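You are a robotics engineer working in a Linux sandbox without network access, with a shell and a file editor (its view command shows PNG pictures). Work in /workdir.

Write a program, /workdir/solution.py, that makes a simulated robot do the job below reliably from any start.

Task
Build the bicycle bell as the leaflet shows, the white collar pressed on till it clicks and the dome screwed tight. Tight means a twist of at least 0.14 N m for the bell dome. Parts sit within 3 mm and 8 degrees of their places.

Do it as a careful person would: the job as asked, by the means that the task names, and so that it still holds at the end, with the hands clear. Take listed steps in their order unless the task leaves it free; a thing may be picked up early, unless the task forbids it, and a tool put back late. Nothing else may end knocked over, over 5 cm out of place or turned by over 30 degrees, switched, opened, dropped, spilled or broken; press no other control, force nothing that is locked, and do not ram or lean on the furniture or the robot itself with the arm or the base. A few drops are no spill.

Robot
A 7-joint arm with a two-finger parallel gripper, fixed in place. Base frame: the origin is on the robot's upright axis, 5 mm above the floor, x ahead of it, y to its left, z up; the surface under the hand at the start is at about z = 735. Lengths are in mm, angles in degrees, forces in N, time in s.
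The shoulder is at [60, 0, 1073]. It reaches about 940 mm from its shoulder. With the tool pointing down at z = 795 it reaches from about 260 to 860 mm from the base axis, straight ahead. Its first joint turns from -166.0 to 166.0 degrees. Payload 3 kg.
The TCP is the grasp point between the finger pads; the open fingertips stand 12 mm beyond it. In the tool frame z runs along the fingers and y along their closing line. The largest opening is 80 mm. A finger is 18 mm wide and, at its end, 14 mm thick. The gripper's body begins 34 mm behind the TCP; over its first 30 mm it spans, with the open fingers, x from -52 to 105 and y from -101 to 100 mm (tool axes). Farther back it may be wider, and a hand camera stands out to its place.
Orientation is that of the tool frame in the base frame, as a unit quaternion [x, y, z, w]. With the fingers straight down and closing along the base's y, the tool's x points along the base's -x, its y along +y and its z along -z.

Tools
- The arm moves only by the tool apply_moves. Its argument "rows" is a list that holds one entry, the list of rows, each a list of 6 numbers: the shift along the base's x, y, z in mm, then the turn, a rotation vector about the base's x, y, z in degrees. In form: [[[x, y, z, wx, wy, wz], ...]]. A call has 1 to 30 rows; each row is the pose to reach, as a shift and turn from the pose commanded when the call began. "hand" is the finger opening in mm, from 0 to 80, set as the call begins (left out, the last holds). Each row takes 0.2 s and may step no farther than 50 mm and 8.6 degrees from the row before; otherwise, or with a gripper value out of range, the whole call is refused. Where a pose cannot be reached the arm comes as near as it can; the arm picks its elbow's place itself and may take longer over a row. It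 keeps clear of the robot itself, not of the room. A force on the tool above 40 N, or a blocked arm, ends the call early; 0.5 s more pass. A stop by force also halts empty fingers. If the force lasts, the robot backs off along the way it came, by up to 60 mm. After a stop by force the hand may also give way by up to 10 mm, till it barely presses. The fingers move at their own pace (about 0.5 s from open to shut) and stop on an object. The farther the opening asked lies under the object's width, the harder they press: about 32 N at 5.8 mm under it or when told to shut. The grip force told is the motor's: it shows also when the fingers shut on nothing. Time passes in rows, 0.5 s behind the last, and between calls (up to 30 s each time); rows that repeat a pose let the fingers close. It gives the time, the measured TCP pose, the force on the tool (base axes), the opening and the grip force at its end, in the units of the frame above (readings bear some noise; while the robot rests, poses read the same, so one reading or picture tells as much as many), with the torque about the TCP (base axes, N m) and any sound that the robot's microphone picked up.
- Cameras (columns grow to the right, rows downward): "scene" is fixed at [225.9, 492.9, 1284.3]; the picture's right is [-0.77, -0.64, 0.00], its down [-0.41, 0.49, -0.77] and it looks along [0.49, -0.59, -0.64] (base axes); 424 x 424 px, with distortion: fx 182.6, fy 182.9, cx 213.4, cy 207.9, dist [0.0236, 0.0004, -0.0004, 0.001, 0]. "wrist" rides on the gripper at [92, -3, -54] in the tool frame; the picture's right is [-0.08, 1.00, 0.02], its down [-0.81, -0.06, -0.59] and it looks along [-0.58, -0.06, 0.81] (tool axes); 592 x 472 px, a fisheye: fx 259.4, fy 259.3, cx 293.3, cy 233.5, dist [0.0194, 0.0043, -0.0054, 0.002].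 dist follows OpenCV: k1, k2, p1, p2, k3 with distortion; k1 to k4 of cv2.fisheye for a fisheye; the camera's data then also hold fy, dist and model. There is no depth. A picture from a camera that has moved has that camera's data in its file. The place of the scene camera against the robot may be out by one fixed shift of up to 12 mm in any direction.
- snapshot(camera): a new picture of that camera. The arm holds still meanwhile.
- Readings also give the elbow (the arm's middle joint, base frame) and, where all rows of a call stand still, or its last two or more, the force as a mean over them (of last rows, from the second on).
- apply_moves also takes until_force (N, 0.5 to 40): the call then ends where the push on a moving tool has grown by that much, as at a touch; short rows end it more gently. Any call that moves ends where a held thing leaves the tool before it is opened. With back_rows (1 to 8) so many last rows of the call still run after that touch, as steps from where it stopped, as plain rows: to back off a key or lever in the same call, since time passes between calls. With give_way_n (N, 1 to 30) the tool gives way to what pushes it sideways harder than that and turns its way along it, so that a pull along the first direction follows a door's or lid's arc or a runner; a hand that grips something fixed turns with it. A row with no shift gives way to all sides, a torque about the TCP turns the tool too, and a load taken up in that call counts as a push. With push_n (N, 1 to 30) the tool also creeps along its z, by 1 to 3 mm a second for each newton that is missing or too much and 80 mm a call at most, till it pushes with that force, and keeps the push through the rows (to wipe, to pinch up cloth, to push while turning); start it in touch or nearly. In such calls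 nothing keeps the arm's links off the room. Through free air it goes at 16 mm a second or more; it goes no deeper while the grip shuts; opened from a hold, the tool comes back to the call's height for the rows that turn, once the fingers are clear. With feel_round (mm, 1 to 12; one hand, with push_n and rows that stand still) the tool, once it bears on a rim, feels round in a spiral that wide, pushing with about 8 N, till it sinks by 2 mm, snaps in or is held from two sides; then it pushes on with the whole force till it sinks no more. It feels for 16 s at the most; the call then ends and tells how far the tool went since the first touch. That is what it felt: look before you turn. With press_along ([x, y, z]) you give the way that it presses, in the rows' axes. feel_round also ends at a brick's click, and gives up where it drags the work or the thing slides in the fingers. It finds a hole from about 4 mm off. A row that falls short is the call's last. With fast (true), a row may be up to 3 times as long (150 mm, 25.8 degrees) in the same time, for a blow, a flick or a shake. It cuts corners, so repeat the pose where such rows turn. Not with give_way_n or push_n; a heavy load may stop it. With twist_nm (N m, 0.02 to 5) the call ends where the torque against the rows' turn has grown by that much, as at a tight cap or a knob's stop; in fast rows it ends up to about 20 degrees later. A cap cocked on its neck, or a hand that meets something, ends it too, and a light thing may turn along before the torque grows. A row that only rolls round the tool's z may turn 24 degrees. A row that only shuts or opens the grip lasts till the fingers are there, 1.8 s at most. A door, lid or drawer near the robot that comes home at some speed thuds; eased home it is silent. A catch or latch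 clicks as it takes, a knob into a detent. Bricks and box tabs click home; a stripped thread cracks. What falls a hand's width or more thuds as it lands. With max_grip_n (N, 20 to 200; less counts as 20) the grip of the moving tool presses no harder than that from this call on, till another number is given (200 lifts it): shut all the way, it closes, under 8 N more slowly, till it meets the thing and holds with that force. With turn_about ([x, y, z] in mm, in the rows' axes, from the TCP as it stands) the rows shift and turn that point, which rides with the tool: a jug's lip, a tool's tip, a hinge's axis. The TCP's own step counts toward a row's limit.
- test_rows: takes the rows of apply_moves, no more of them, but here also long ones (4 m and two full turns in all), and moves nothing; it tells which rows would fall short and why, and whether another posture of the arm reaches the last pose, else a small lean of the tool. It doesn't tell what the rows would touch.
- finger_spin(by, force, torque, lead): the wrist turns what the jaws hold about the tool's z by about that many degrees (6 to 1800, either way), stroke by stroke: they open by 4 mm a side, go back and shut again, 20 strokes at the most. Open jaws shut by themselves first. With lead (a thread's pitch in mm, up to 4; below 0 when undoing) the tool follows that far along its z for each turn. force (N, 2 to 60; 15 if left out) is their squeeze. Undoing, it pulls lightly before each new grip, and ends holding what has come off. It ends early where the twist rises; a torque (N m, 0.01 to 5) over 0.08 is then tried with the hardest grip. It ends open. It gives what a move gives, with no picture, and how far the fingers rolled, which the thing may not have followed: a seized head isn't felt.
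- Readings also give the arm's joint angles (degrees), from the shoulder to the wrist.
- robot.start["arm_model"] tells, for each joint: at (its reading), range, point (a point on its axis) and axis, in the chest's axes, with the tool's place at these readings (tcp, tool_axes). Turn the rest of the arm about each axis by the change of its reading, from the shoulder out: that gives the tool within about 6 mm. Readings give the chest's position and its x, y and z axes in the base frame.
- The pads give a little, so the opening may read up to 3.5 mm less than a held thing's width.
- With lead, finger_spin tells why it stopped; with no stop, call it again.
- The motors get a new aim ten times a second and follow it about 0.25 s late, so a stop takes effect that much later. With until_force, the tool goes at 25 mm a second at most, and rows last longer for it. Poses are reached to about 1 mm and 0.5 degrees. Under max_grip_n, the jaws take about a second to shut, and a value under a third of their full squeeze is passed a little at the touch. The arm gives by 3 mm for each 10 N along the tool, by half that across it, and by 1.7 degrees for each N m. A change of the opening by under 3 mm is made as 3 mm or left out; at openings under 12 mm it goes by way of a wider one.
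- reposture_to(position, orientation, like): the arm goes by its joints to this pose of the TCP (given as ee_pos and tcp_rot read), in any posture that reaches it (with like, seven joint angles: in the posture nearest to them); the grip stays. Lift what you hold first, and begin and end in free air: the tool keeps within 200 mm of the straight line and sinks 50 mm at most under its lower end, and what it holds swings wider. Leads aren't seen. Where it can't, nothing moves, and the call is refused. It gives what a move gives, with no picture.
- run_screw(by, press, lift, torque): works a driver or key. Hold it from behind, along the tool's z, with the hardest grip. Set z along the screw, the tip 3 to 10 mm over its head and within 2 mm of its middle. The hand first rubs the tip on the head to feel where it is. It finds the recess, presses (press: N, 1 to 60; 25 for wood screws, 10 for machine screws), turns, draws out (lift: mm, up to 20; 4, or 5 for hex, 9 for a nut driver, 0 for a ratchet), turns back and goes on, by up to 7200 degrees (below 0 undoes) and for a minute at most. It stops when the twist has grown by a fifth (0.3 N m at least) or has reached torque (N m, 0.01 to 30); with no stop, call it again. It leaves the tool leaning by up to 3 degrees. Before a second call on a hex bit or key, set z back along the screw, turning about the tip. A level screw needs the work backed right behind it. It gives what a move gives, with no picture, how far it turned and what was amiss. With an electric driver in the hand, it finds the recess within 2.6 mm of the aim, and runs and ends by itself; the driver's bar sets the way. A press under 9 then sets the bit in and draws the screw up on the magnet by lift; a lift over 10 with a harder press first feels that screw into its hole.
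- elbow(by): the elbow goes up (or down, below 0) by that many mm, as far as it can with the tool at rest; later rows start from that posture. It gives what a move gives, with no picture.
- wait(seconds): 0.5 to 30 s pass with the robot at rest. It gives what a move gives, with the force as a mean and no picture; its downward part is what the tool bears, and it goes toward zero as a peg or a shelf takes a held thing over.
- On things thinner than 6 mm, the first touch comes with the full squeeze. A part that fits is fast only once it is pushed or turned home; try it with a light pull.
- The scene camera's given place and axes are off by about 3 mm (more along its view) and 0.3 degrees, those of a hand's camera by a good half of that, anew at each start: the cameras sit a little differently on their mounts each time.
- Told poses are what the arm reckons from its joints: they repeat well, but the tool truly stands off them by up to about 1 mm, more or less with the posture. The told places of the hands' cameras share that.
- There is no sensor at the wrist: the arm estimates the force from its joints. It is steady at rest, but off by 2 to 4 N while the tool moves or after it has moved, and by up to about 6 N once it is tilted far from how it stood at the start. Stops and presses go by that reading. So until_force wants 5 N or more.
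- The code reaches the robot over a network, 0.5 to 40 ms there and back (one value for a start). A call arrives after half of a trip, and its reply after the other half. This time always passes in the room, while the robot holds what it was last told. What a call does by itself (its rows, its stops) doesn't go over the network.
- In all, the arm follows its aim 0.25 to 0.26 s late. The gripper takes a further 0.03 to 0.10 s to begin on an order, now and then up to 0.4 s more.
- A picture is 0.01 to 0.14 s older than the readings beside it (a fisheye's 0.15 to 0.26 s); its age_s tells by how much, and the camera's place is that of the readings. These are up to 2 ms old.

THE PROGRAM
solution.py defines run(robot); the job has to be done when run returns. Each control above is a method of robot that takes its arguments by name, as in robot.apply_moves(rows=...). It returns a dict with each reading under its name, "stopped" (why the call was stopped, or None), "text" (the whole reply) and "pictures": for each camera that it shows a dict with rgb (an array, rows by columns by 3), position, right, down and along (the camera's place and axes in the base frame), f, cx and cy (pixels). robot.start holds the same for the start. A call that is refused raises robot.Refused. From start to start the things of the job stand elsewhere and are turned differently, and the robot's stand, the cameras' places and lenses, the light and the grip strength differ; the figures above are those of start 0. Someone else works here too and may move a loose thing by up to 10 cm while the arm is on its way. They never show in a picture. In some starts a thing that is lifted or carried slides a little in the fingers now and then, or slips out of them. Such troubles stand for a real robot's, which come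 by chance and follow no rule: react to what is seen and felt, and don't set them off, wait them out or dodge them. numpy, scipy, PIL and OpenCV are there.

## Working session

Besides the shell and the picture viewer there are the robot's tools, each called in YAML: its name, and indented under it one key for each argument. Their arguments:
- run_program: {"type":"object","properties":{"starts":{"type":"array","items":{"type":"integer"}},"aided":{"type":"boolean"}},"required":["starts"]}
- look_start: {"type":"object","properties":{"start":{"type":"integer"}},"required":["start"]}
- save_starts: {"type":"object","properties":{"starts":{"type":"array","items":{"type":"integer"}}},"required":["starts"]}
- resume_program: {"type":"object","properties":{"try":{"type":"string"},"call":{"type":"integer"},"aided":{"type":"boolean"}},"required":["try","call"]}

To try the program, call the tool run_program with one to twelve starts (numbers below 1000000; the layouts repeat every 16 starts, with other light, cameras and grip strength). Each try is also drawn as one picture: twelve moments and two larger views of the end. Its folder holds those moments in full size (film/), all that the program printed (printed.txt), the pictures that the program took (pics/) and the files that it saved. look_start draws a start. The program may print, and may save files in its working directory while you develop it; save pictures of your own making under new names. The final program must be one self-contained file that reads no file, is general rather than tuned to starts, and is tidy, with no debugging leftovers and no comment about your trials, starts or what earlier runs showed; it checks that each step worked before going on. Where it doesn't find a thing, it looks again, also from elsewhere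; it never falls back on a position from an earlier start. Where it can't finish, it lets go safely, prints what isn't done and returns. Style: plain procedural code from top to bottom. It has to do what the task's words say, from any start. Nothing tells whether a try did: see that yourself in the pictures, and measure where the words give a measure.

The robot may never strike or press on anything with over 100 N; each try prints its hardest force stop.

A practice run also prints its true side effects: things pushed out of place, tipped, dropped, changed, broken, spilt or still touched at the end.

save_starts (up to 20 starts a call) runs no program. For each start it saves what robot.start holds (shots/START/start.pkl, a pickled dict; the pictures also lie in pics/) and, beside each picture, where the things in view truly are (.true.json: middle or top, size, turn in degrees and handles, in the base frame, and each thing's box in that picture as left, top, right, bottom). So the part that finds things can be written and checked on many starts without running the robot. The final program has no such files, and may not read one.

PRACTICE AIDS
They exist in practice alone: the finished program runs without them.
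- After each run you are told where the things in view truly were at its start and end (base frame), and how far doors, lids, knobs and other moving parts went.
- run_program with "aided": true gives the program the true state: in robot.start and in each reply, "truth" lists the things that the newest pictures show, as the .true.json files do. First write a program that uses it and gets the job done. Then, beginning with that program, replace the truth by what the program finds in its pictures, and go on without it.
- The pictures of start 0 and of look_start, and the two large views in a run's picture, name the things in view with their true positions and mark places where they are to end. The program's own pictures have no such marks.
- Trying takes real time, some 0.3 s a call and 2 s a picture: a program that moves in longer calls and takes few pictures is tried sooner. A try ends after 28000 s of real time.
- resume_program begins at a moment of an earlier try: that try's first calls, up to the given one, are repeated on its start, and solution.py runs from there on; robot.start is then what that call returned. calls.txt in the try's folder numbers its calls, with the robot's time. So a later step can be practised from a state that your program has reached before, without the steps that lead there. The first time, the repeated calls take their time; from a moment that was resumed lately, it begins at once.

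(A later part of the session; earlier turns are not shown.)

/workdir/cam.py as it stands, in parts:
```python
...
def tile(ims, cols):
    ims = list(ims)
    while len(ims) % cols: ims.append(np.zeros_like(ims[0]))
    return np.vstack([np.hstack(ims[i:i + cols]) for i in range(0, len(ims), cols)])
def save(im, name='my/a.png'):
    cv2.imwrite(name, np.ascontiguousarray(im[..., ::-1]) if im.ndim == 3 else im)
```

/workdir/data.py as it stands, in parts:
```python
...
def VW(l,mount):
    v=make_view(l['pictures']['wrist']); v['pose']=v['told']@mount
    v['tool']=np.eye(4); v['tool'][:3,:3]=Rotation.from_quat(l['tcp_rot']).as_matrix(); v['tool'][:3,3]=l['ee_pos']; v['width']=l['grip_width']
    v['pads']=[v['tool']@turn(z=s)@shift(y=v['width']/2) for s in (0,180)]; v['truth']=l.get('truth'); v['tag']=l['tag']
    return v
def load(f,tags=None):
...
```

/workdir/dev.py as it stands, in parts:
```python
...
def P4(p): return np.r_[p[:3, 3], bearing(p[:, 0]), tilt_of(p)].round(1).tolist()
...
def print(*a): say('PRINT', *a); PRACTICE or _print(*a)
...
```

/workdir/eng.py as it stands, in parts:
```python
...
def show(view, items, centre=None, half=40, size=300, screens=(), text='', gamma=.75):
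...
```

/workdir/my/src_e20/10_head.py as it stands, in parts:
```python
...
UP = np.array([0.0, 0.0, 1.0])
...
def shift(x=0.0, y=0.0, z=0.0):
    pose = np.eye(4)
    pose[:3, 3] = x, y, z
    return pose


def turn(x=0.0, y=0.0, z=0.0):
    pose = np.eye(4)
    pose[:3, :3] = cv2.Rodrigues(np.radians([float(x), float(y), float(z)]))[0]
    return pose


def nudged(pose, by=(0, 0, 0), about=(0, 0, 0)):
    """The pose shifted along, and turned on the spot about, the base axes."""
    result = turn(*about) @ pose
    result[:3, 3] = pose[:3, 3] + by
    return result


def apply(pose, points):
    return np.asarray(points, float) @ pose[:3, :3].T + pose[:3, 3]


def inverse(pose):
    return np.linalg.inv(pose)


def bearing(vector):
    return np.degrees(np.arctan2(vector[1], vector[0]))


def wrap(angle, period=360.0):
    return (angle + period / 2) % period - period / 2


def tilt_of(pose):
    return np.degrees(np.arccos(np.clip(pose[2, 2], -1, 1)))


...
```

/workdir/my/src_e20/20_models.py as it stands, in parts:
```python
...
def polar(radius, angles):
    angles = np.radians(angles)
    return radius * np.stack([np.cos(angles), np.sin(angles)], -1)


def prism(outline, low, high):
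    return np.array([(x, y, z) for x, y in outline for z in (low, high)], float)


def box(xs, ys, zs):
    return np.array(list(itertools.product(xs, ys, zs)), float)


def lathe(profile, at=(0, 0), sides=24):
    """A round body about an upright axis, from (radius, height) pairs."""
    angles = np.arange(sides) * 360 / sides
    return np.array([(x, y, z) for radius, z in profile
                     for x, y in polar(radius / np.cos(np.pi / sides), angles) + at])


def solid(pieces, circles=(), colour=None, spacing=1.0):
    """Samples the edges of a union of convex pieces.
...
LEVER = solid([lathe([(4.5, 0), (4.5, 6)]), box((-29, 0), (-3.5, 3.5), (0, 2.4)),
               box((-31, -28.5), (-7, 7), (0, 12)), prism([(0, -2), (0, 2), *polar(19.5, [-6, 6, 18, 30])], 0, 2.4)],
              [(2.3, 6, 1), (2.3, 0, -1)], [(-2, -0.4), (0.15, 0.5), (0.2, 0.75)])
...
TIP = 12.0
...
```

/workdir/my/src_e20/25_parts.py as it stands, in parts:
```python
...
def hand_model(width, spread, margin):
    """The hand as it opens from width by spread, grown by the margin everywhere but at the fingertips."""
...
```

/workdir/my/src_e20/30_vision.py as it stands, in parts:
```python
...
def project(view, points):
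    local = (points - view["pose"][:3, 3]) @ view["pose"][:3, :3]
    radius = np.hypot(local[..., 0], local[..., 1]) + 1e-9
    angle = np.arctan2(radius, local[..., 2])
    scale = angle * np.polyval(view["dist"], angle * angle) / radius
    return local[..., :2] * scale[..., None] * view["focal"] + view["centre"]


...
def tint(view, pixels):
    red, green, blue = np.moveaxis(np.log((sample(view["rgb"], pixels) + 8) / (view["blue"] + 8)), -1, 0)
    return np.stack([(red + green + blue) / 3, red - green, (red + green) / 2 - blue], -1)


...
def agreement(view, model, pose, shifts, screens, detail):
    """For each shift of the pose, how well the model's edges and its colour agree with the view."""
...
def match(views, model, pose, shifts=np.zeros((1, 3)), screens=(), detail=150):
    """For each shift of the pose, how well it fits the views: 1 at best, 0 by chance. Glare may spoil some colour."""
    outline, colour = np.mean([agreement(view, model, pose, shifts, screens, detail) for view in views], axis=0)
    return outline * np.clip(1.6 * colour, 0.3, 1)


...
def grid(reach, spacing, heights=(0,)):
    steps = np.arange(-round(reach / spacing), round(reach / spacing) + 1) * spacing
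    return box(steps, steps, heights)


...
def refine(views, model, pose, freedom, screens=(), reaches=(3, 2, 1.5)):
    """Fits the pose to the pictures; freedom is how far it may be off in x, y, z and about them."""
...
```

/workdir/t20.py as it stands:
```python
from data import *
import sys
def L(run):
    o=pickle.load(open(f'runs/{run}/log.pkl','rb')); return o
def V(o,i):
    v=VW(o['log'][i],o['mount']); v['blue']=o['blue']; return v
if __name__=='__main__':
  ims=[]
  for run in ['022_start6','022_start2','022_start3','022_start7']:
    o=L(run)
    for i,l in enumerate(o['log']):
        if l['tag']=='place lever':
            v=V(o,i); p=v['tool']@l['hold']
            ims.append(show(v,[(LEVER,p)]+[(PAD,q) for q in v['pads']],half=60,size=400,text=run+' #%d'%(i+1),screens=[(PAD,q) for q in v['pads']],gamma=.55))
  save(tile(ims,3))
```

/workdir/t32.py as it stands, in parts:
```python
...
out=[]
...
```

```bash
cd /workdir && export OMP_NUM_THREADS=1 && cat > t63.py <<'E'
from t20 import *
o=L('037_start79'); ims=[]
p=o['board']@shift(-143.3,-42,8.3)@turn(z=109.1)
for i in (1,11,12,13,21,22,23,24):
    v=V(o,i); ims.append(show(v,[(LEVER,p)] if i>20 else [],centre=p[:3,3],half=70,size=330,text='%d'%i,gamma=.6))
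    print(i,np.median(tint(v,project(v,apply(p,LEVER['flesh'])[None]))[0],0),agreement(v,LEVER,p,np.zeros((1,3)),[],150).ravel())
l=o['log'][25]; v=V(o,25); h=v['tool']@l['hold']; print(l['tag'],[t for t in l['truth'] if 'lever' in t['name']]); c=apply(h,LEVER['corners']); print((c.min(0)+c.max(0))/2,c[:,2].min(),c[:,2].max())
ims.append(show(v,[(LEVER,h)],half=80,size=330,gamma=.5)); ims.append(show(v,[],centre=h[:3,3],half=80,size=330,gamma=.5))
save(tile(ims,4))
E
python3 t63.py
```

```text
1 [-0.85  0.31  0.39] [0.34 0.97]
11 [-1.16  0.29  0.3 ] [0.39 0.91]
12 [-0.92  0.28  0.31] [0.5  0.98]
13 [-1.15  0.29  0.32] [0.31 1.  ]
21 [-1.03  0.27  0.28] [0.37 0.97]
22 [-0.91  0.29  0.32] [0.39 0.93]
23 [-1.33  0.29  0.34] [0.4 1. ]
24 [-0.95  0.29  0.35] [0.4  0.95]
place lever [{'name': 'thumb lever', 'centre': [679.0, 285.0, 858.0], 'size': [32.0, 49.0, 12.0], 'yaw': -81.0, 'tilt': 0, 'foot_top_z': [852.0, 864.0]}]
[680.45 285.23 858.38] 852.3477788621885 864.405276609535
```

View /workdir/my/a.png

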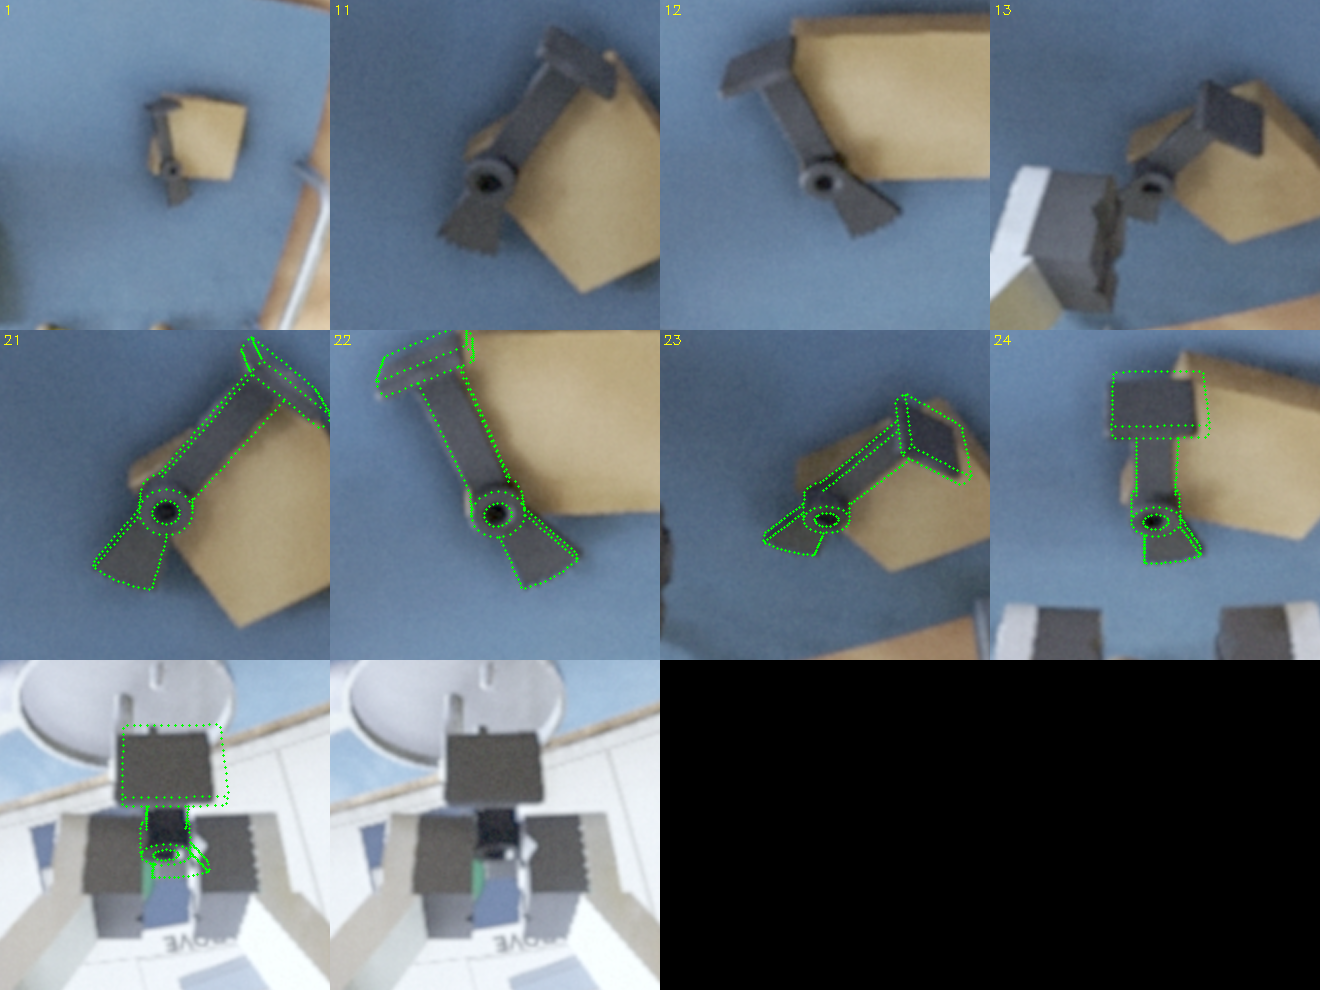

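```bash
cd /workdir && export OMP_NUM_THREADS=1 && cat > t64.py <<'E'
from t20 import *
D=[]
for d in sorted(glob.glob('runs/03[0-7]_start*')+glob.glob('runs/02[4-9]_start*')):
    try: o=L(d[5:])
    except Exception: continue
    for i,l in enumerate(o['log']):
        if l['tag']=='place lever' and l.get('hold') is not None:
            T=[t for t in l['truth'] if 'thumb' in t['name']]
            j=[k for k in range(max(0,i-4),i) if o['log'][k]['tag'] in('inspect lever','go_over lever')]
            D.append(dict(run=d[5:],i=i,l=l,prev=[o['log'][k] for k in j],mount=o['mount'],blue=o['blue'],T=T))
pickle.dump(D,open('my/leverholds.pkl','wb')); print(len(D))
import collections; print(collections.Counter(str(x['T'][0]['size']) for x in D if x['T']))
E
python3 t64.py; for d in runs/03[3-7]_start*; do echo "$d $(grep -m1 ' grip' $d/log.txt | cut -c8-) $(grep -m1 ' hold' $d/log.txt | cut -c8-60)"; done | cut -c6-
```

```text
87
Counter({'[32.0, 49.0, 12.0]': 87})
033_start32  grip 8.2 [-3.4, -0.0, 14.2, -179.9, 179.6]  hold 0.23 0.49 [-3.3, -0.0, 14.1, -175.9, 177.9] ('[
033_start33  grip 8.0 [3.6, 0.0, 13.9, -0.1, 179.8]  hold 0.41 0.56 [3.8, 0.0, 13.4, 1.9, 177.9] ('[-13.4
033_start34  grip 8.4 [-4.2, 0.0, 13.9, 179.9, 179.9]  hold 0.33 0.54 [-4.1, 0.0, 12.9, -178.1, 178.1] ('[-
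033_start35  grip 8.4 [3.6, 0.0, 13.8, 0.0, 180.0]  hold 0.32 0.55 [3.6, 0.0, 12.8, 4.0, 180.0] ('[-14.0
033_start36  grip 8.2 [-4.1, 0.0, 14.1, -179.9, 179.7]  hold 0.39 0.45 [-4.1, 0.0, 14.1, -179.9, 179.7] ('[-
033_start37  grip 8.4 [-4.1, -0.0, 14.0, -179.8, 179.8]  hold 0.45 0.59 [-4.2, -0.0, 16.4, -179.8, 179.8] ('[
033_start38  grip 8.1 [4.3, -0.0, 14.2, -0.1, 179.5]  hold 0.61 0.61 [4.3, -0.0, 14.2, -0.1, 179.5] ('[-15
033_start39  grip 8.1 [-4.1, -0.0, 14.2, -179.7, 179.7]  hold 0.45 0.54 [-4.1, 0.0, 14.8, -177.7, 179.7] ('[-
033_start40  grip 8.4 [-3.8, 0.0, 13.9, 180.0, 179.7]  hold 0.23 0.53 [-3.8, 0.0, 14.1, -176.0, 179.7] ('[-
033_start41  grip 8.2 [-3.6, 0.0, 14.1, 179.8, 179.7]  hold 0.26 0.53 [-3.4, 0.0, 13.6, -176.2, 177.8] ('[-
033_start42  grip 8.2 [4.3, 0.0, 14.0, 0.1, 179.9]  hold 0.47 0.57 [4.5, 0.0, 13.2, 4.1, 177.9] ('[-15.9
033_start44  grip 8.4 [-3.8, 0.0, 14.6, 179.8, 179.7]  hold 0.28 0.52 [-3.7, 0.0, 13.7, -176.2, 177.8] ('[-
034_start36  grip 8.2 [-4.2, -0.0, 13.8, -179.7, 180.0]  hold 0.31 0.48 [-4.1, -0.0, 14.1, -177.7, 178.0] ('[
034_start37  grip 8.1 [-4.4, -0.0, 14.4, -179.7, 179.7]  hold 0.51 0.53 [-4.4, -0.0, 14.4, -179.7, 179.7] ('[
034_start45  grip 8.2 [-3.8, -0.0, 14.1, -179.7, 179.6]  hold 0.17 0.50 [-3.8, -0.0, 13.9, -173.7, 179.6] ('[
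034_start46  grip 8.3 [4.2, 0.0, 14.0, 0.3, 179.9]  hold 0.45 0.57 [3.5, -0.0, 13.4, 4.1, 178.0] ('[-14.
034_start47  grip 8.3 [-2.0, 0.0, 14.5, 180.0, 173.1]  hold 0.29 0.63 [-4.9, 0.0, 12.3, -176.1, 166.0] ('[-
034_start48  grip 8.4 [-4.0, -0.0, 14.3, -179.8, 179.9]  hold 0.28 0.55 [-3.6, -0.0, 13.0, -177.8, 175.9] ('[
034_start49  grip 8.3 [3.9, -0.0, 14.0, 0.1, 179.6]  hold 0.41 0.56 [4.0, -0.0, 13.7, 4.1, 178.0] ('[-15.
034_start50  grip 8.1 [-3.3, 0.0, 15.0, -180.0, 179.9]  hold 0.48 0.53 [-3.3, 0.0, 15.0, -180.0, 179.9] ('[-
034_start51  grip 8.4 [-3.5, 0.0, 14.1, -179.9, 179.4]  hold 0.32 0.56 [-3.4, 0.0, 14.3, -175.9, 177.5] ('[-
034_start52  grip 8.2 [-3.8, -0.0, 14.8, -179.6, 180.0]  hold 0.30 0.55 [-3.5, -0.0, 14.4, -177.6, 176.0] ('[
034_start53  grip 8.3 [-3.9, -0.0, 13.9, -179.7, 179.7]  hold 0.24 0.51 [-3.7, -0.0, 13.8, -175.7, 178.3] ('[
034_start54  grip 8.5 [4.3, 0.0, 13.8, 0.1, 179.9]  hold 0.39 0.57 [4.4, 0.0, 12.6, 4.1, 177.9] ('[-15.3
035_start37  grip 8.1 [-4.3, 0.1, 14.5, 179.6, 179.5]  hold 0.20 0.49 [-4.3, 0.1, 14.1, -174.4, 179.5] ('[-
035_start48  grip 8.4 [-4.1, 0.0, 14.3, 179.7, 179.9]  hold 0.24 0.52 [-4.1, 0.0, 13.7, -176.3, 179.9] ('[-
035_start55  grip 8.2 [-3.6, -0.0, 14.0, -179.9, 179.5]  hold 0.25 0.51 [-3.4, -0.0, 13.1, -177.9, 178.4] ('[
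035_start56  grip 8.4 [-3.9, 0.0, 13.4, 179.8, 179.8]  hold 0.59 0.61 [-3.9, 0.0, 13.4, 179.8, 179.8] ('[-1
035_start57  grip 8.3 [-4.0, -0.0, 14.2, -180.0, 180.0]  hold 0.47 0.48 [-4.0, -0.0, 14.2, -180.0, 180.0] ('[
035_start58  grip 8.3 [4.0, -0.0, 14.2, -0.0, 179.7]  hold 0.34 0.60 [4.2, -0.0, 13.1, 4.0, 178.3] ('[-15.
035_start60  grip 8.5 [-3.8, 0.0, 14.6, 179.5, 179.7]  hold 0.45 0.57 [-3.6, 0.0, 15.5, 177.5, 178.3] ('[-1
035_start61  grip 8.3 [-4.2, 0.0, 14.3, 179.8, 180.0]  hold 0.59 0.59 [-4.2, 0.0, 14.3, 179.8, 180.0] ('[-1
035_start62  grip 8.2 [4.0, 0.1, 14.2, 0.4, 179.6]  hold 0.65 0.65 [4.0, 0.1, 14.2, 0.4, 179.6] ('[-14.5
035_start63  grip 8.3 [-2.4, 0.0, 14.5, 179.8, 172.9]  hold 0.51 0.53 [-2.4, 0.0, 14.5, 179.8, 172.9] ('[-1
035_start64  grip 8.5 [-3.9, -0.0, 13.8, -179.9, 179.7]  hold 0.33 0.55 [-3.8, -0.0, 14.3, -175.9, 178.1] ('[
035_start65  grip 8.3 [4.0, -0.0, 13.3, 0.1, 179.7]  hold 0.41 0.58 [4.0, -0.0, 13.7, 4.1, 179.7] ('[-15.
036_start66  grip 8.3 [-4.3, 0.0, 13.9, 179.6, 179.7]  hold 0.12 0.50 [-4.5, 0.0, 14.0, -174.4, 176.2] ('[-
036_start67  grip 8.4 [-3.7, 0.0, 14.2, 179.7, 179.7]  hold 0.35 0.52 [-3.5, 0.0, 14.2, -178.3, 178.2] ('[-
036_start68  grip 8.2 [-3.8, 0.0, 14.1, -179.9, 179.7]  hold 0.46 0.46 [-3.5, 0.0, 14.5, -179.9, 179.6] ('[-
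036_start70  grip 8.4 [4.0, 0.0, 13.7, 0.2, 179.7]  hold 0.45 0.58 [4.0, 0.0, 13.5, 2.2, 179.7] ('[-15.6
036_start72  grip 8.3 [-3.8, -0.0, 14.1, -179.9, 179.9]  hold 0.35 0.57 [4.4, -0.0, 13.3, 4.0, 177.9] ('[-14.
036_start73  grip 8.0 [-3.6, -0.0, 14.4, -180.0, 179.8]  hold 0.28 0.52 [-3.4, -0.0, 14.3, -176.0, 177.8] ('[
036_start76  grip 8.1 [-3.6, 0.0, 13.5, 179.8, 179.9]  hold 0.53 0.69 [4.4, 0.0, 14.0, 1.8, 177.8] ('[-15.5
036_start77  grip 8.4 [-3.7, -0.0, 14.8, -179.8, 179.7]  hold 0.20 0.53 [-3.5, 0.0, 13.2, -176.3, 179.8] ('[-
037_start67  grip 8.4 [-4.0, -0.0, 13.9, -179.9, 179.9]  hold 0.48 0.55 [4.1, -0.0, 13.1, 4.0, 177.6] ('[-14.
037_start68  grip 8.2 [-4.0, -0.0, 14.1, 179.8, 179.8]  hold 0.40 0.53 [-29.7, 0.0, 26.3, 180.0, 157.5] ('[-
037_start78  grip 8.0 [3.7, -0.0, 14.3, -0.2, 179.9]  hold 0.34 0.52 [4.0, -0.0, 14.4, 5.9, 176.1] ('[-14.
037_start79  grip 8.4 [-2.2, -0.1, 14.3, -179.7, 172.9]  hold 0.28 0.52 [0.3, -0.1, 22.7, 178.1, 154.9] ('[-1
037_start80  grip 8.1 [-4.3, -0.0, 14.4, 180.0, 179.9]  hold 0.60 0.60 [-3.8, -0.0, 14.3, 179.9, 179.6] ('[-
037_start81  grip 8.2 [4.2, -0.0, 13.9, 0.1, 179.7]  hold 0.42 0.61 [4.1, 0.0, 14.3, 4.2, 176.0] ('[-14.5
```

```bash
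cd /workdir && export OMP_NUM_THREADS=1 && cat > t65.py <<'E'
from t20 import *
D=pickle.load(open('my/leverholds.pkl','rb'))
D=[x for x in D if len(x['prev'])>=3 and abs(x['l']['hold'][2,3]-14)<1.2 and x['run']>'033']
def LM(q):
    x0,x1,y0,y1,h,z0,tw,hr,hh,th,a0,a1,sr,br=q
    return [lathe([(hr,0),(hr,hh)]),box((x1-.5,0),(-tw,tw),(0,th)),box((x0,x1),(y0,y1),(z0,h)),prism([(0,-2),(0,2),*polar(sr,np.linspace(a0,a1,4))],0,th)],[(br,hh,1),(br,0,-1)]
def mk(q): return solid(*LM(q),LEVER['colour'])
q=np.array([-31,-28.5,-7,7,12,0,3.5,4.5,6,2.4,-6,30,19.5,2.3]); st=np.array([.3]*10+[2,2,.4,.2])
def vw(x,l): v=VW(l,x['mount']); v['blue']=x['blue']; return v
if __name__=='__main__':
  C=[]
  for x in D[::3]:
    vs=[vw(x,l) for l in x['prev']]; p=x['prev'][-1]['poses'][0]; C.append([vs,p])
  print(len(C))
  for it in range(5):
    m=mk(q); S=[]
    for c in C: s,c[1]=refine(c[0],m,c[1],(1,1,1,0,0,3),reaches=(2,1.5)); S.append(s)
    print(it,np.mean(S).round(3),q,flush=True)
    for k in range(len(q)):
        ds=np.array([-2,-1,0,1,2])*st[k]*(1 if it<3 else .5); sc=[]
        for d in ds:
            qq=q.copy(); qq[k]+=d; m=mk(qq); sc.append(np.mean([match(vs,m,p,detail=1000)[0] for vs,p in C]))
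        q[k]+=ds[np.argmax(sc)]
  print(q)
E
time python3 t65.py
```

```text
19
0 0.607 [-31.  -28.5  -7.    7.   12.    0.    3.5   4.5   6.    2.4  -6.   30.   19.5   2.3]
1 0.661 [-30.4 -29.1  -6.7   6.7  11.7   0.    3.5   4.5   5.7   1.8  -8.   32.   19.9   2.1]
2 0.674 [-30.4 -29.1  -6.7   6.7  11.7   0.    3.5   4.5   5.4   1.2  -8.   32.   19.9   2.1]
3 0.676 [-30.4 -29.1  -6.7   6.7  11.4   0.    3.5   4.5   5.4   0.9  -8.   32.   19.9   2.1]
4 0.681 [-30.4  -29.1   -6.55   6.7   11.4    0.15   3.65   4.65   5.25   0.9   -8.    33.    20.1    2.1 ]
[-30.4  -29.1   -6.55   6.7   11.1    0.15   3.65   4.65   5.25   0.75  -8.    33.    20.1    2.1 ]
real	0m20.728s
user	0m20.314s
sys	0m0.368s
```

```bash
cd /workdir && export OMP_NUM_THREADS=1 && cat > t66.py <<'E'
from t20 import *
from t65 import mk,vw
D=pickle.load(open('my/leverholds.pkl','rb'))
D=[x for x in D if abs(x['l']['hold'][2,3]-14)<2.5 and abs(x['l']['hold'][0,3])<7 and abs(x['l']['hold'][0,0])>.9]
Q={'old':[-31,-28.5,-7,7,12,0,3.5,4.5,6,2.4,-6,30,19.5,2.3],
   'a':[-30.7,-28.6,-6.7,6.7,11.7,0.1,3.5,4.5,5.8,2.3,-7,31,19.8,2.2],
   'b':[-30.5,-28.6,-6.5,6.5,11.5,0.2,3.4,4.4,5.8,2.3,-7,31,19.8,2.2],
   'c':[-30.5,-28.6,-6.3,6.3,11.4,0.2,3.3,4.4,5.8,2.3,-7,31,19.8,2.2]}
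turns=list(itertools.product(range(-24,25,2),range(-6,7,2))); zs=np.arange(-8,2,.2)
R={}
for name in sys.argv[1:]:
    m=mk(Q[name]); out=[]
    for x in D:
        v=vw(x,x['l']); tool=v['tool']; held=tool@x['l']['hold']; scr=[(hand_model(round(v['width']),0,0),tool)]; pivot=tool@shift(z=TIP-2)
        poses=[pivot@turn(y=t)@inverse(pivot)@held@turn(z=y) for t,y in turns]
        out.append((x['run'],x['T'][0],held,poses,np.array([match([v],m,p,grid(0,1,zs),scr) for p in poses]),x['l']['hold']))
    pickle.dump(out,open('my/hold_%s.pkl'%name,'wb'))
E
(python3 t66.py old a &  python3 t66.py b c; wait)
cat > t67.py <<'E'
from t20 import *
turns=np.array(list(itertools.product(range(-24,25,2),range(-6,7,2)))); zs=np.arange(-8,2,.2)
for name in sys.argv[1:]:
    E=[]
    for run,T,held,poses,S,hold in pickle.load(open('my/hold_%s.pkl'%name,'rb')):
        a,b=np.unravel_index(S.argmax(),S.shape); p=nudged(poses[a],zs[b]*UP)
        def err(p): c=apply(p,LEVER['corners']); return c[:,2].min()-T['foot_top_z'][0],c[:,2].max()-T['foot_top_z'][1],tilt_of(p)-T['tilt'],wrap(bearing(p[:,0])-61-T['yaw'])
        far=(abs(zs-zs[b])>2.5)[None]|(abs(turns[:,0]-turns[a,0])>7)[:,None]
        e=err(p); E.append([*e,S.max(),S.max()-S[far].max()])
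        if abs(e[0])>1.8 or abs(e[2])>5 or abs(err(held)[0])>1.8 or T['tilt']>3: print(' ',run,'side%+d'%np.sign(hold[0,0]),turns[a],zs[b].round(1),'err',np.array(e),'held err',np.array(err(held)),np.array(E[-1][-2:]))
    E=np.array(E); print(name,len(E),E.mean(0),E.std(0),np.sort(E[:,-1])[:10])
E
python3 t67.py old a b c
```

```text
  025_start8 side-1 [ 2 -6] 0.4 err [2.02 2.35 0.5  0.88] held err [ 1.99  1.02 -0.5   6.89] [0.6  0.12]
  026_start13 side+1 [ 6 -2] 0.2 err [-0.77 -3.55  2.11  2.09] held err [ 1.86 -1.1  -3.83  4.1 ] [0.59 0.19]
  030_start24 side-1 [ 0 -4] 0.2 err [ 3.05 -1.89 -3.44 -0.87] held err [ 2.85 -2.08 -3.44  3.13] [0.51 0.13]
  033_start35 side+1 [ 0 -4] 1.0 err [2.49 1.52 0.16 0.47] held err [1.5  0.52 0.16 4.47] [0.55 0.18]
  033_start37 side-1 [0 0] -2.4 err [-1.92 -1.87  0.23 -0.73] held err [ 0.48  0.53  0.23 -0.73] [0.59 0.1 ]
  034_start45 side-1 [ 0 -6] 0.2 err [ 2.37 -0.6  -2.86  1.12] held err [ 2.17 -0.8  -2.86  7.12] [0.5  0.14]
  035_start62 side+1 [0 0] 0.6 err [ 2.82  1.1  -1.69  0.19] held err [ 2.22  0.5  -1.69  0.19] [0.65 0.15]
  036_start66 side-1 [-4 -6] -0.4 err [ 0.79 -2.04 -0.23  2.47] held err [ 2.77  0.14 -3.44  8.46] [0.5 0.1]
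  036_start67 side-1 [ 2 -2] 0.2 err [1.39 2.08 1.91 1.59] held err [1.91 0.92 0.09 3.59] [0.52 0.09]
  037_start79 side-1 [18  2] -8.0 err [-14.11   0.78  17.81  -0.93] held err [ 0.35  0.41  0.28 -3.08] [0.52 0.11]
  037_start81 side+1 [ 4 -4] -0.4 err [ 1.38 -1.38  0.62 -0.37] held err [ 3.36  0.73 -2.57  3.64] [0.61 0.17]
old 85 [-0.11  0.34  1.43  0.08  0.55  0.13] [1.83 1.3  2.27 0.89 0.05 0.04] [0.01 0.03 0.04 0.05 0.06 0.07 0.07 0.07 0.07 0.07]
  025_start8 side-1 [ 2 -6] 0.0 err [1.62 1.95 0.5  0.88] held err [ 1.99  1.02 -0.5   6.89] [0.61 0.15]
  026_start13 side+1 [ 4 -2] 0.6 err [ 0.58 -2.27  0.12  2.09] held err [ 1.86 -1.1  -3.83  4.1 ] [0.6  0.17]
  030_start24 side-1 [-2 -4] -0.2 err [ 1.73 -3.16 -1.48 -0.86] held err [ 2.85 -2.08 -3.44  3.13] [0.59 0.22]
  034_start45 side-1 [-2 -6] 0.2 err [ 1.4  -1.43 -0.89  1.12] held err [ 2.17 -0.8  -2.86  7.12] [0.57 0.17]
  035_start62 side+1 [0 0] 0.6 err [ 2.82  1.1  -1.69  0.19] held err [ 2.22  0.5  -1.69  0.19] [0.62 0.18]
  036_start66 side-1 [-2 -6] -0.8 err [ 1.29 -1.56 -2.2   2.47] held err [ 2.77  0.14 -3.44  8.46] [0.47 0.14]
  036_start67 side-1 [ 2 -4] 0.2 err [ 1.38  2.08  1.91 -0.41] held err [1.91 0.92 0.09 3.59] [0.59 0.11]
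  037_start67 side+1 [ 0 -4] 0.6 err [ 2.2   1.22  0.1  -1.41] held err [1.6  0.62 0.1  2.59] [0.59 0.15]
  037_start79 side-1 [16  2] -8.0 err [-13.41  -0.09  15.81  -0.96] held err [ 0.35  0.41  0.28 -3.08] [0.56 0.04]
  037_start81 side+1 [ 4 -4] -0.2 err [ 1.58 -1.18  0.62 -0.37] held err [ 3.36  0.73 -2.57  3.64] [0.6  0.16]
a 85 [0.19 0.3  0.96 0.06 0.58 0.15] [1.72 1.13 1.96 0.85 0.04 0.05] [0.01 0.03 0.04 0.06 0.07 0.07 0.08 0.08 0.08 0.09]
  025_start8 side-1 [ 2 -6] 0.0 err [1.62 1.95 0.5  0.88] held err [ 1.99  1.02 -0.5   6.89] [0.64 0.18]
  026_start13 side+1 [ 4 -4] 0.6 err [ 0.56 -2.25  0.12  0.09] held err [ 1.86 -1.1  -3.83  4.1 ] [0.62 0.19]
  030_start24 side-1 [-2 -2] -0.2 err [ 1.72 -3.15 -1.48  1.14] held err [ 2.85 -2.08 -3.44  3.13] [0.58 0.21]
  034_start45 side-1 [-2 -6] 0.2 err [ 1.4  -1.43 -0.89  1.12] held err [ 2.17 -0.8  -2.86  7.12] [0.62 0.2 ]
  035_start62 side+1 [-2  0] 0.8 err [2.21 2.23 0.31 0.21] held err [ 2.22  0.5  -1.69  0.19] [0.62 0.15]
  036_start66 side-1 [-4 -6] -0.4 err [ 0.79 -2.04 -0.23  2.47] held err [ 2.77  0.14 -3.44  8.46] [0.48 0.15]
  036_start67 side-1 [ 2 -4] 0.2 err [ 1.38  2.08  1.91 -0.41] held err [1.91 0.92 0.09 3.59] [0.57 0.09]
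  037_start67 side+1 [ 0 -2] 0.8 err [2.4  1.42 0.1  0.59] held err [1.6  0.62 0.1  2.59] [0.56 0.13]
  037_start79 side-1 [16  2] -8.0 err [-13.41  -0.09  15.81  -0.96] held err [ 0.35  0.41  0.28 -3.08] [0.64 0.12]
  037_start81 side+1 [ 4 -4] -0.2 err [ 1.58 -1.18  0.62 -0.37] held err [ 3.36  0.73 -2.57  3.64] [0.65 0.19]
b 85 [0.21 0.41 0.94 0.08 0.6  0.15] [1.71 1.11 1.97 0.8  0.05 0.05] [0.02 0.06 0.07 0.07 0.07 0.07 0.08 0.09 0.09 0.09]
  025_start8 side-1 [ 2 -6] 0.2 err [1.82 2.15 0.5  0.88] held err [ 1.99  1.02 -0.5   6.89] [0.64 0.21]
  026_start13 side+1 [ 4 -4] 0.6 err [ 0.56 -2.25  0.12  0.09] held err [ 1.86 -1.1  -3.83  4.1 ] [0.62 0.19]
  030_start24 side-1 [-2 -2] -0.2 err [ 1.72 -3.15 -1.48  1.14] held err [ 2.85 -2.08 -3.44  3.13] [0.61 0.25]
  033_start35 side+1 [ 0 -4] 0.8 err [2.29 1.32 0.16 0.47] held err [1.5  0.52 0.16 4.47] [0.52 0.17]
  033_start37 side-1 [0 0] -2.4 err [-1.92 -1.87  0.23 -0.73] held err [ 0.48  0.53  0.23 -0.73] [0.56 0.09]
  034_start45 side-1 [-2 -6] 0.0 err [ 1.2  -1.63 -0.89  1.12] held err [ 2.17 -0.8  -2.86  7.12] [0.57 0.17]
  035_start62 side+1 [-2  0] 0.6 err [2.01 2.03 0.31 0.21] held err [ 2.22  0.5  -1.69  0.19] [0.65 0.18]
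  035_start63 side-1 [2 0] -0.2 err [-1.81 -0.02  2.04 -1.54] held err [-0.84 -0.79  0.08 -1.53] [0.59 0.04]
  036_start66 side-1 [-2 -6] -0.8 err [ 1.29 -1.56 -2.2   2.47] held err [ 2.77  0.14 -3.44  8.46] [0.47 0.15]
  036_start67 side-1 [ 2 -4] 0.4 err [ 1.58  2.28  1.91 -0.41] held err [1.91 0.92 0.09 3.59] [0.57 0.12]
  037_start79 side-1 [16  2] -7.8 err [-13.21   0.11  15.81  -0.96] held err [ 0.35  0.41  0.28 -3.08] [0.61 0.1 ]
  037_start81 side+1 [ 4 -4] -0.2 err [ 1.58 -1.18  0.62 -0.37] held err [ 3.36  0.73 -2.57  3.64] [0.64 0.2 ]
c 85 [0.24 0.4  0.89 0.18 0.59 0.15] [1.7  1.13 1.98 0.85 0.04 0.05] [0.04 0.07 0.07 0.07 0.08 0.08 0.09 0.09 0.09 0.1 ]
```

```bash
cd /workdir && export OMP_NUM_THREADS=1 && cat > t68.py <<'E'
from t20 import *
from t65 import mk,vw
D=pickle.load(open('my/leverholds.pkl','rb'))
m=mk([-30.5,-28.6,-6.5,6.5,11.5,0.2,3.4,4.4,5.8,2.3,-7,31,19.8,2.2])
turns=np.array(list(itertools.product(range(-24,25,2),range(-6,7,2)))); zs=np.arange(-8,2,.2); ims=[]
for run,T,held,poses,S,hold in pickle.load(open('my/hold_b.pkl','rb')):
    if run in('037_start79','034_start47','035_start63'):
        x=[x for x in D if x['run']==run and np.allclose(x['l']['hold'],hold)][0]; v=vw(x,x['l']); scr=[(hand_model(round(v['width']),0,0),v['tool'])]
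        for M in (S,S*(abs(zs)<1.5)*(abs(turns[:,:1])<5)):
            a,b=np.unravel_index(M.argmax(),S.shape); p=nudged(poses[a],zs[b]*UP)
            ims.append(show(v,[(m,p)],centre=apply(held,(-20,0,5)),half=60,size=400,gamma=.5,screens=scr,text='%s %s %.1f %.2f'%(run,turns[a],zs[b],M.max())))
        ims.append(show(v,[],centre=apply(held,(-20,0,5)),half=60,size=400,gamma=.5)); print(run,T,P4(x['mount']))
save(tile(ims[:9],3))
E
python3 t68.py
```

```text
034_start47 {'name': 'thumb lever', 'centre': [680.0, 286.0, 869.0], 'size': [32.0, 49.0, 12.0], 'yaw': -87.0, 'tilt': 1, 'foot_top_z': [862.0, 875.0]} [ 1.31 -0.64 -1.87  0.1 ]
034_start47 {'name': 'thumb lever', 'centre': [681.0, 285.0, 869.0], 'size': [32.0, 49.0, 12.0], 'yaw': -88.0, 'tilt': 0, 'foot_top_z': [863.0, 875.0]} [ 1.31 -0.64 -1.87  0.1 ]
035_start63 {'name': 'thumb lever', 'centre': [680.0, 286.0, 855.0], 'size': [32.0, 49.0, 12.0], 'yaw': -83.0, 'tilt': 0, 'foot_top_z': [849.0, 861.0]} [ 0.65 -0.57 -1.81  0.01]
037_start79 {'name': 'thumb lever', 'centre': [679.0, 285.0, 858.0], 'size': [32.0, 49.0, 12.0], 'yaw': -81.0, 'tilt': 0, 'foot_top_z': [852.0, 864.0]} [ 0.15  1.01  2.73 -0.  ]
037_start79 {'name': 'thumb lever', 'centre': [681.0, 285.0, 857.0], 'size': [32.0, 49.0, 12.0], 'yaw': -88.0, 'tilt': 0, 'foot_top_z': [851.0, 864.0]} [ 0.15  1.01  2.73 -0.  ]
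```

View /workdir/my/a.png

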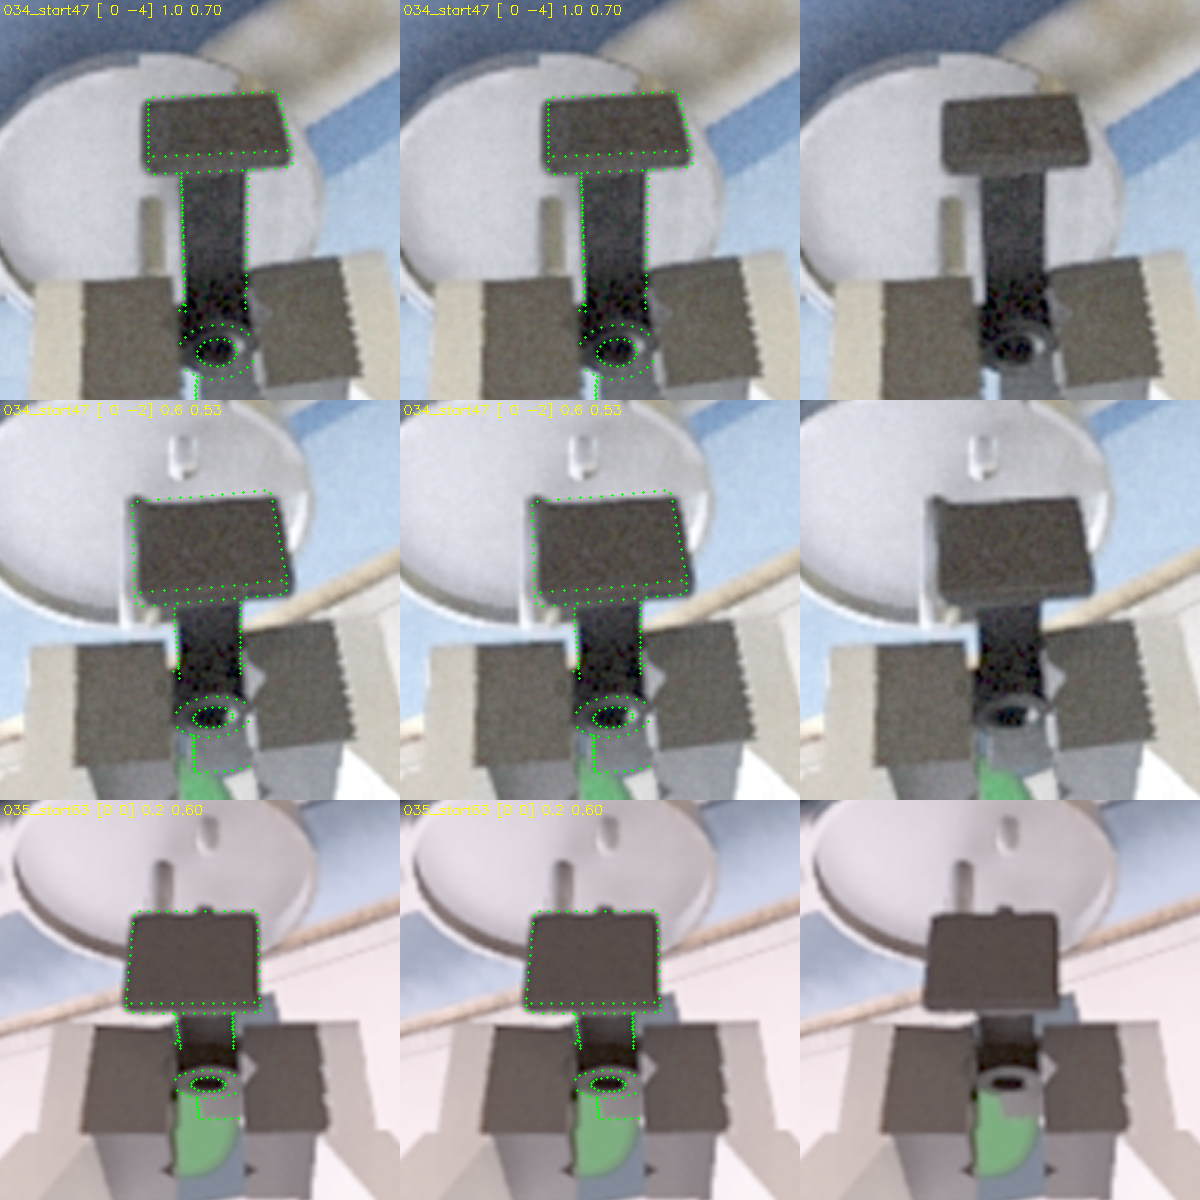

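```bash
cd /workdir && export OMP_NUM_THREADS=1 && sed -i "s/in('037_start79','034_start47','035_start63')/in('037_start79',)/; s/\[(m,p)\],centre/[(m,p)]+[(PAD,q) for q in v['pads']],centre/; s/screens=scr,//" t68.py && python3 t68.py; python3 - <<'E'
import pickle,numpy as np
D=pickle.load(open('/workdir/my/leverholds.pkl','rb')); M={x['run'].split('_')[1]:x['mount'][:3,3] for x in D}; M=np.array(list(M.values())); print(M.mean(0),M.std(0),np.sort(M[:,2]).round(1))
E
```

```text
037_start79 {'name': 'thumb lever', 'centre': [679.0, 285.0, 858.0], 'size': [32.0, 49.0, 12.0], 'yaw': -81.0, 'tilt': 0, 'foot_top_z': [852.0, 864.0]} [ 0.15  1.01  2.73 -0.  ]
037_start79 {'name': 'thumb lever', 'centre': [681.0, 285.0, 857.0], 'size': [32.0, 49.0, 12.0], 'yaw': -88.0, 'tilt': 0, 'foot_top_z': [851.0, 864.0]} [ 0.15  1.01  2.73 -0.  ]
[ 0.33948908  0.15441691 -0.66713048] [1.14143903 1.05956736 1.7513023 ] [-4.6 -4.  -3.1 -3.  -3.  -2.8 -2.6 -2.5 -2.5 -2.3 -2.3 -2.2 -2.1 -2.
 -1.9 -1.9 -1.9 -1.8 -1.8 -1.7 -1.6 -1.6 -1.5 -1.3 -1.2 -1.2 -1.1 -1.
 -0.9 -0.9 -0.8 -0.7 -0.7 -0.7 -0.7 -0.6 -0.6 -0.6 -0.6 -0.6 -0.5 -0.5
 -0.3 -0.2 -0.1 -0.   0.   0.   0.2  0.3  0.3  0.3  0.6  0.9  1.1  1.1
  1.1  1.2  1.4  2.1  2.7  2.7  3.2  3.9  4.3]
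```

View /workdir/my/a.png

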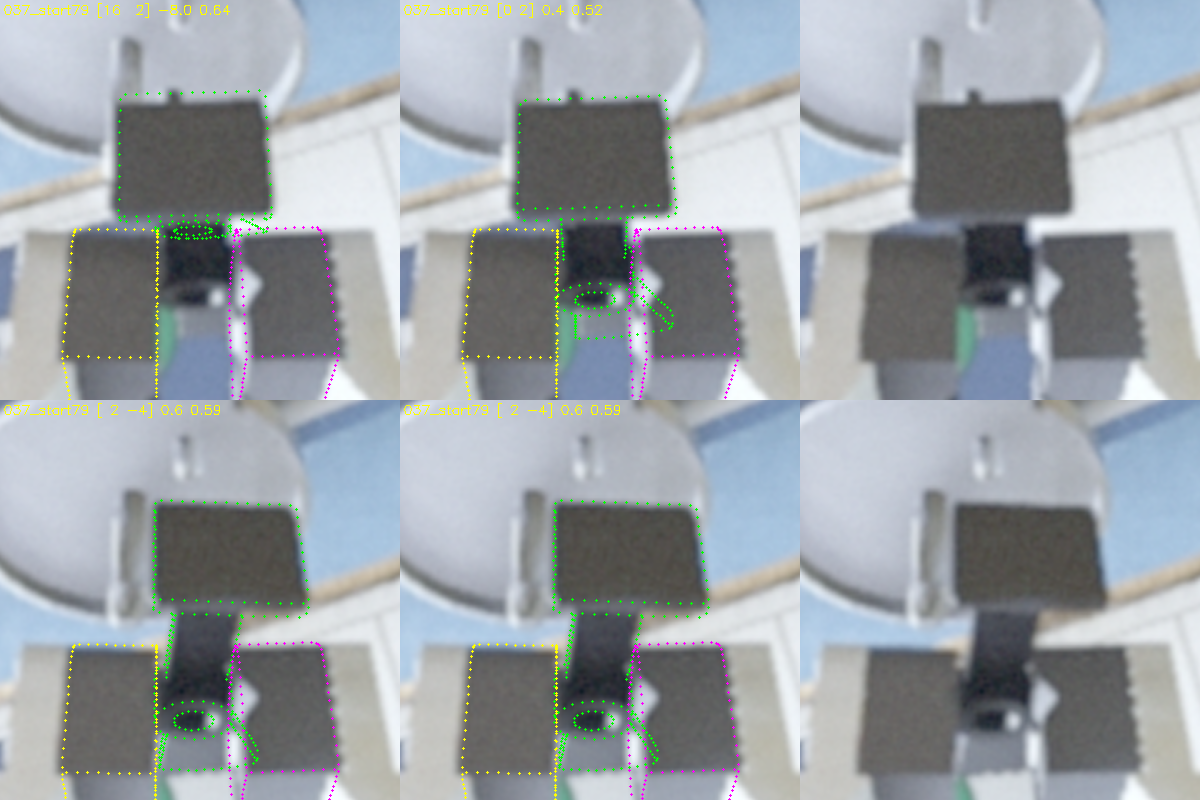

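```bash
cd /workdir && export OMP_NUM_THREADS=1 && cat > t69.py <<'E'
from t20 import *
turns=np.array(list(itertools.product(range(-24,25,2),range(-6,7,2)))); zs=np.arange(-8,2,.2)
for name in 'old','a','b':
  H=pickle.load(open('my/hold_%s.pkl'%name,'rb'))
  for lim,pt,pz in ((8,0,0),(4,0,0),(3,0,0),(4,.004,0),(4,.004,.01),(8,.004,.01),(8,.006,0)):
    M=[]
    for run,T,held,poses,S,hold in H:
        S=S*(zs>-lim)-pt*abs(turns[:,:1])-pz*abs(zs)
        near=(abs(zs)<1.8)*(abs(turns[:,:1])<7)
        M.append(S[near].max()-S[~near].max())
    print(name,lim,pt,pz,np.sort(M)[:8])
E
python3 t69.py
```

```text
old 8 0 0 [-0.09 -0.02 -0.01  0.    0.01  0.02  0.03  0.04]
old 4 0 0 [-0.02 -0.01  0.    0.01  0.03  0.04  0.05  0.05]
old 3 0 0 [-0.02 -0.01  0.    0.01  0.03  0.04  0.05  0.05]
old 4 0.004 0 [-0.03 -0.01 -0.    0.01  0.03  0.04  0.05  0.06]
old 4 0.004 0.01 [-0.02 -0.    0.    0.01  0.04  0.05  0.06  0.07]
old 8 0.004 0.01 [-0.02 -0.    0.    0.01  0.04  0.04  0.05  0.06]
old 8 0.006 0 [-0.03 -0.01 -0.01 -0.    0.    0.02  0.04  0.06]
a 8 0 0 [-0.04 -0.   -0.   -0.    0.01  0.01  0.01  0.03]
a 4 0 0 [-0.   -0.   -0.    0.01  0.01  0.03  0.03  0.03]
a 3 0 0 [-0.   -0.   -0.    0.01  0.01  0.03  0.03  0.03]
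a 4 0.004 0 [-0.01 -0.   -0.    0.    0.03  0.03  0.03  0.03]
a 4 0.004 0.01 [-0.01 -0.    0.    0.01  0.03  0.03  0.04  0.04]
a 8 0.004 0.01 [-0.01 -0.    0.    0.01  0.03  0.03  0.04  0.04]
a 8 0.006 0 [-0.02 -0.   -0.    0.    0.03  0.03  0.03  0.03]
b 8 0 0 [-0.11 -0.04 -0.01 -0.    0.    0.01  0.02  0.02]
b 4 0 0 [-0.04 -0.01 -0.    0.    0.01  0.02  0.02  0.03]
b 3 0 0 [-0.04 -0.01 -0.    0.    0.01  0.02  0.02  0.03]
b 4 0.004 0 [-0.04 -0.01 -0.    0.    0.01  0.02  0.02  0.03]
b 4 0.004 0.01 [-0.03 -0.01 -0.    0.01  0.02  0.02  0.02  0.04]
b 8 0.004 0.01 [-0.03 -0.01 -0.    0.01  0.02  0.02  0.02  0.03]
b 8 0.006 0 [-0.04 -0.01 -0.01 -0.    0.    0.01  0.01  0.02]
```

```bash
cd /workdir && for d in runs/03[3-7]_start*; do echo "$d $(grep -m1 'sightings lever' $d/log.txt | cut -c25-) $(sed -n '1,/plan_pick/p' $d/log.txt | grep 'inspect lever' | awk '{printf "%s ",$4}')"; done | cut -c6- | awk '{n=NF; if ($n<0.5 || $(n-1) !~ /\]/) print}'; python3 - <<'E'
import re,glob,numpy as np,collections
S=collections.defaultdict(list)
for f in glob.glob('/workdir/runs/03[3-7]_start*/log.txt'):
    seen=set()
    for m in re.finditer(r'inspect (.*?) (-?\d\.\d\d) ',open(f).read()):
        if m[1] not in seen: seen.add(m[1]); S[m[1]].append(float(m[2]))
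for k,v in S.items(): print(k,len(v),np.sort(v)[:12],np.median(v))
E
```

```text
033_start36 [[-174, -57, 8], [-174, -57, 8], [-390, -25, -5]] 0.48 
034_start47 [[-35, 16, 20], [-143, -42, 8], [-143, -43, 8]] 0.00 0.00 0.06 0.49 
035_start55 [[-32, 9, 28], [-154, -52, 8], [-154, -52, 8]] 0.00 0.61 
035_start56 [[-174, -39, 8], [-174, -39, 8], [-391, -27, -5]] 0.48 
035_start61 [[-34, 16, 20], [-151, -39, 8]] 0.00 0.55 
036_start67 [[-32, 9, 28], [-32, 9, 28], [-153, -52, 8]] 0.00 0.65 
037_start67 [[-32, 9, 28], [-153, -53, 8], [-153, -53, 8]] 0.00 0.63 
037_start78 [[-161, -67, 8], [-160, -67, 8], [388, -12, -12]] 0.46 
037_start79 [[-66, 9, 4], [-144, -42, 8], [-143, -74, 9]] 0.10 0.13 0.02 0.01 0.39 
037_start81 [[-34, 16, 20], [-170, -56, 8], [-170, -56, 8]] 0.00 0.63 
lever 50 [0.   0.   0.   0.   0.   0.   0.1  0.46 0.48 0.48 0.51 0.53] 0.56
gear 50 [0.78 0.79 0.8  0.8  0.81 0.81 0.81 0.82 0.82 0.82 0.83 0.84] 0.87
striker arm 49 [0.52 0.52 0.53 0.54 0.56 0.57 0.6  0.6  0.6  0.61 0.61 0.61] 0.63
left ring 49 [0.48 0.58 0.59 0.59 0.61 0.62 0.62 0.62 0.62 0.62 0.63 0.64] 0.7
right ring 49 [0.53 0.56 0.57 0.58 0.58 0.59 0.6  0.6  0.6  0.61 0.61 0.61] 0.67
collar 47 [0.21 0.84 0.86 0.87 0.88 0.89 0.89 0.89 0.9  0.91 0.91 0.92] 0.93
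dome 43 [0.03 0.08 0.56 0.58 0.58 0.6  0.6  0.6  0.61 0.62 0.62 0.63] 0.69
```

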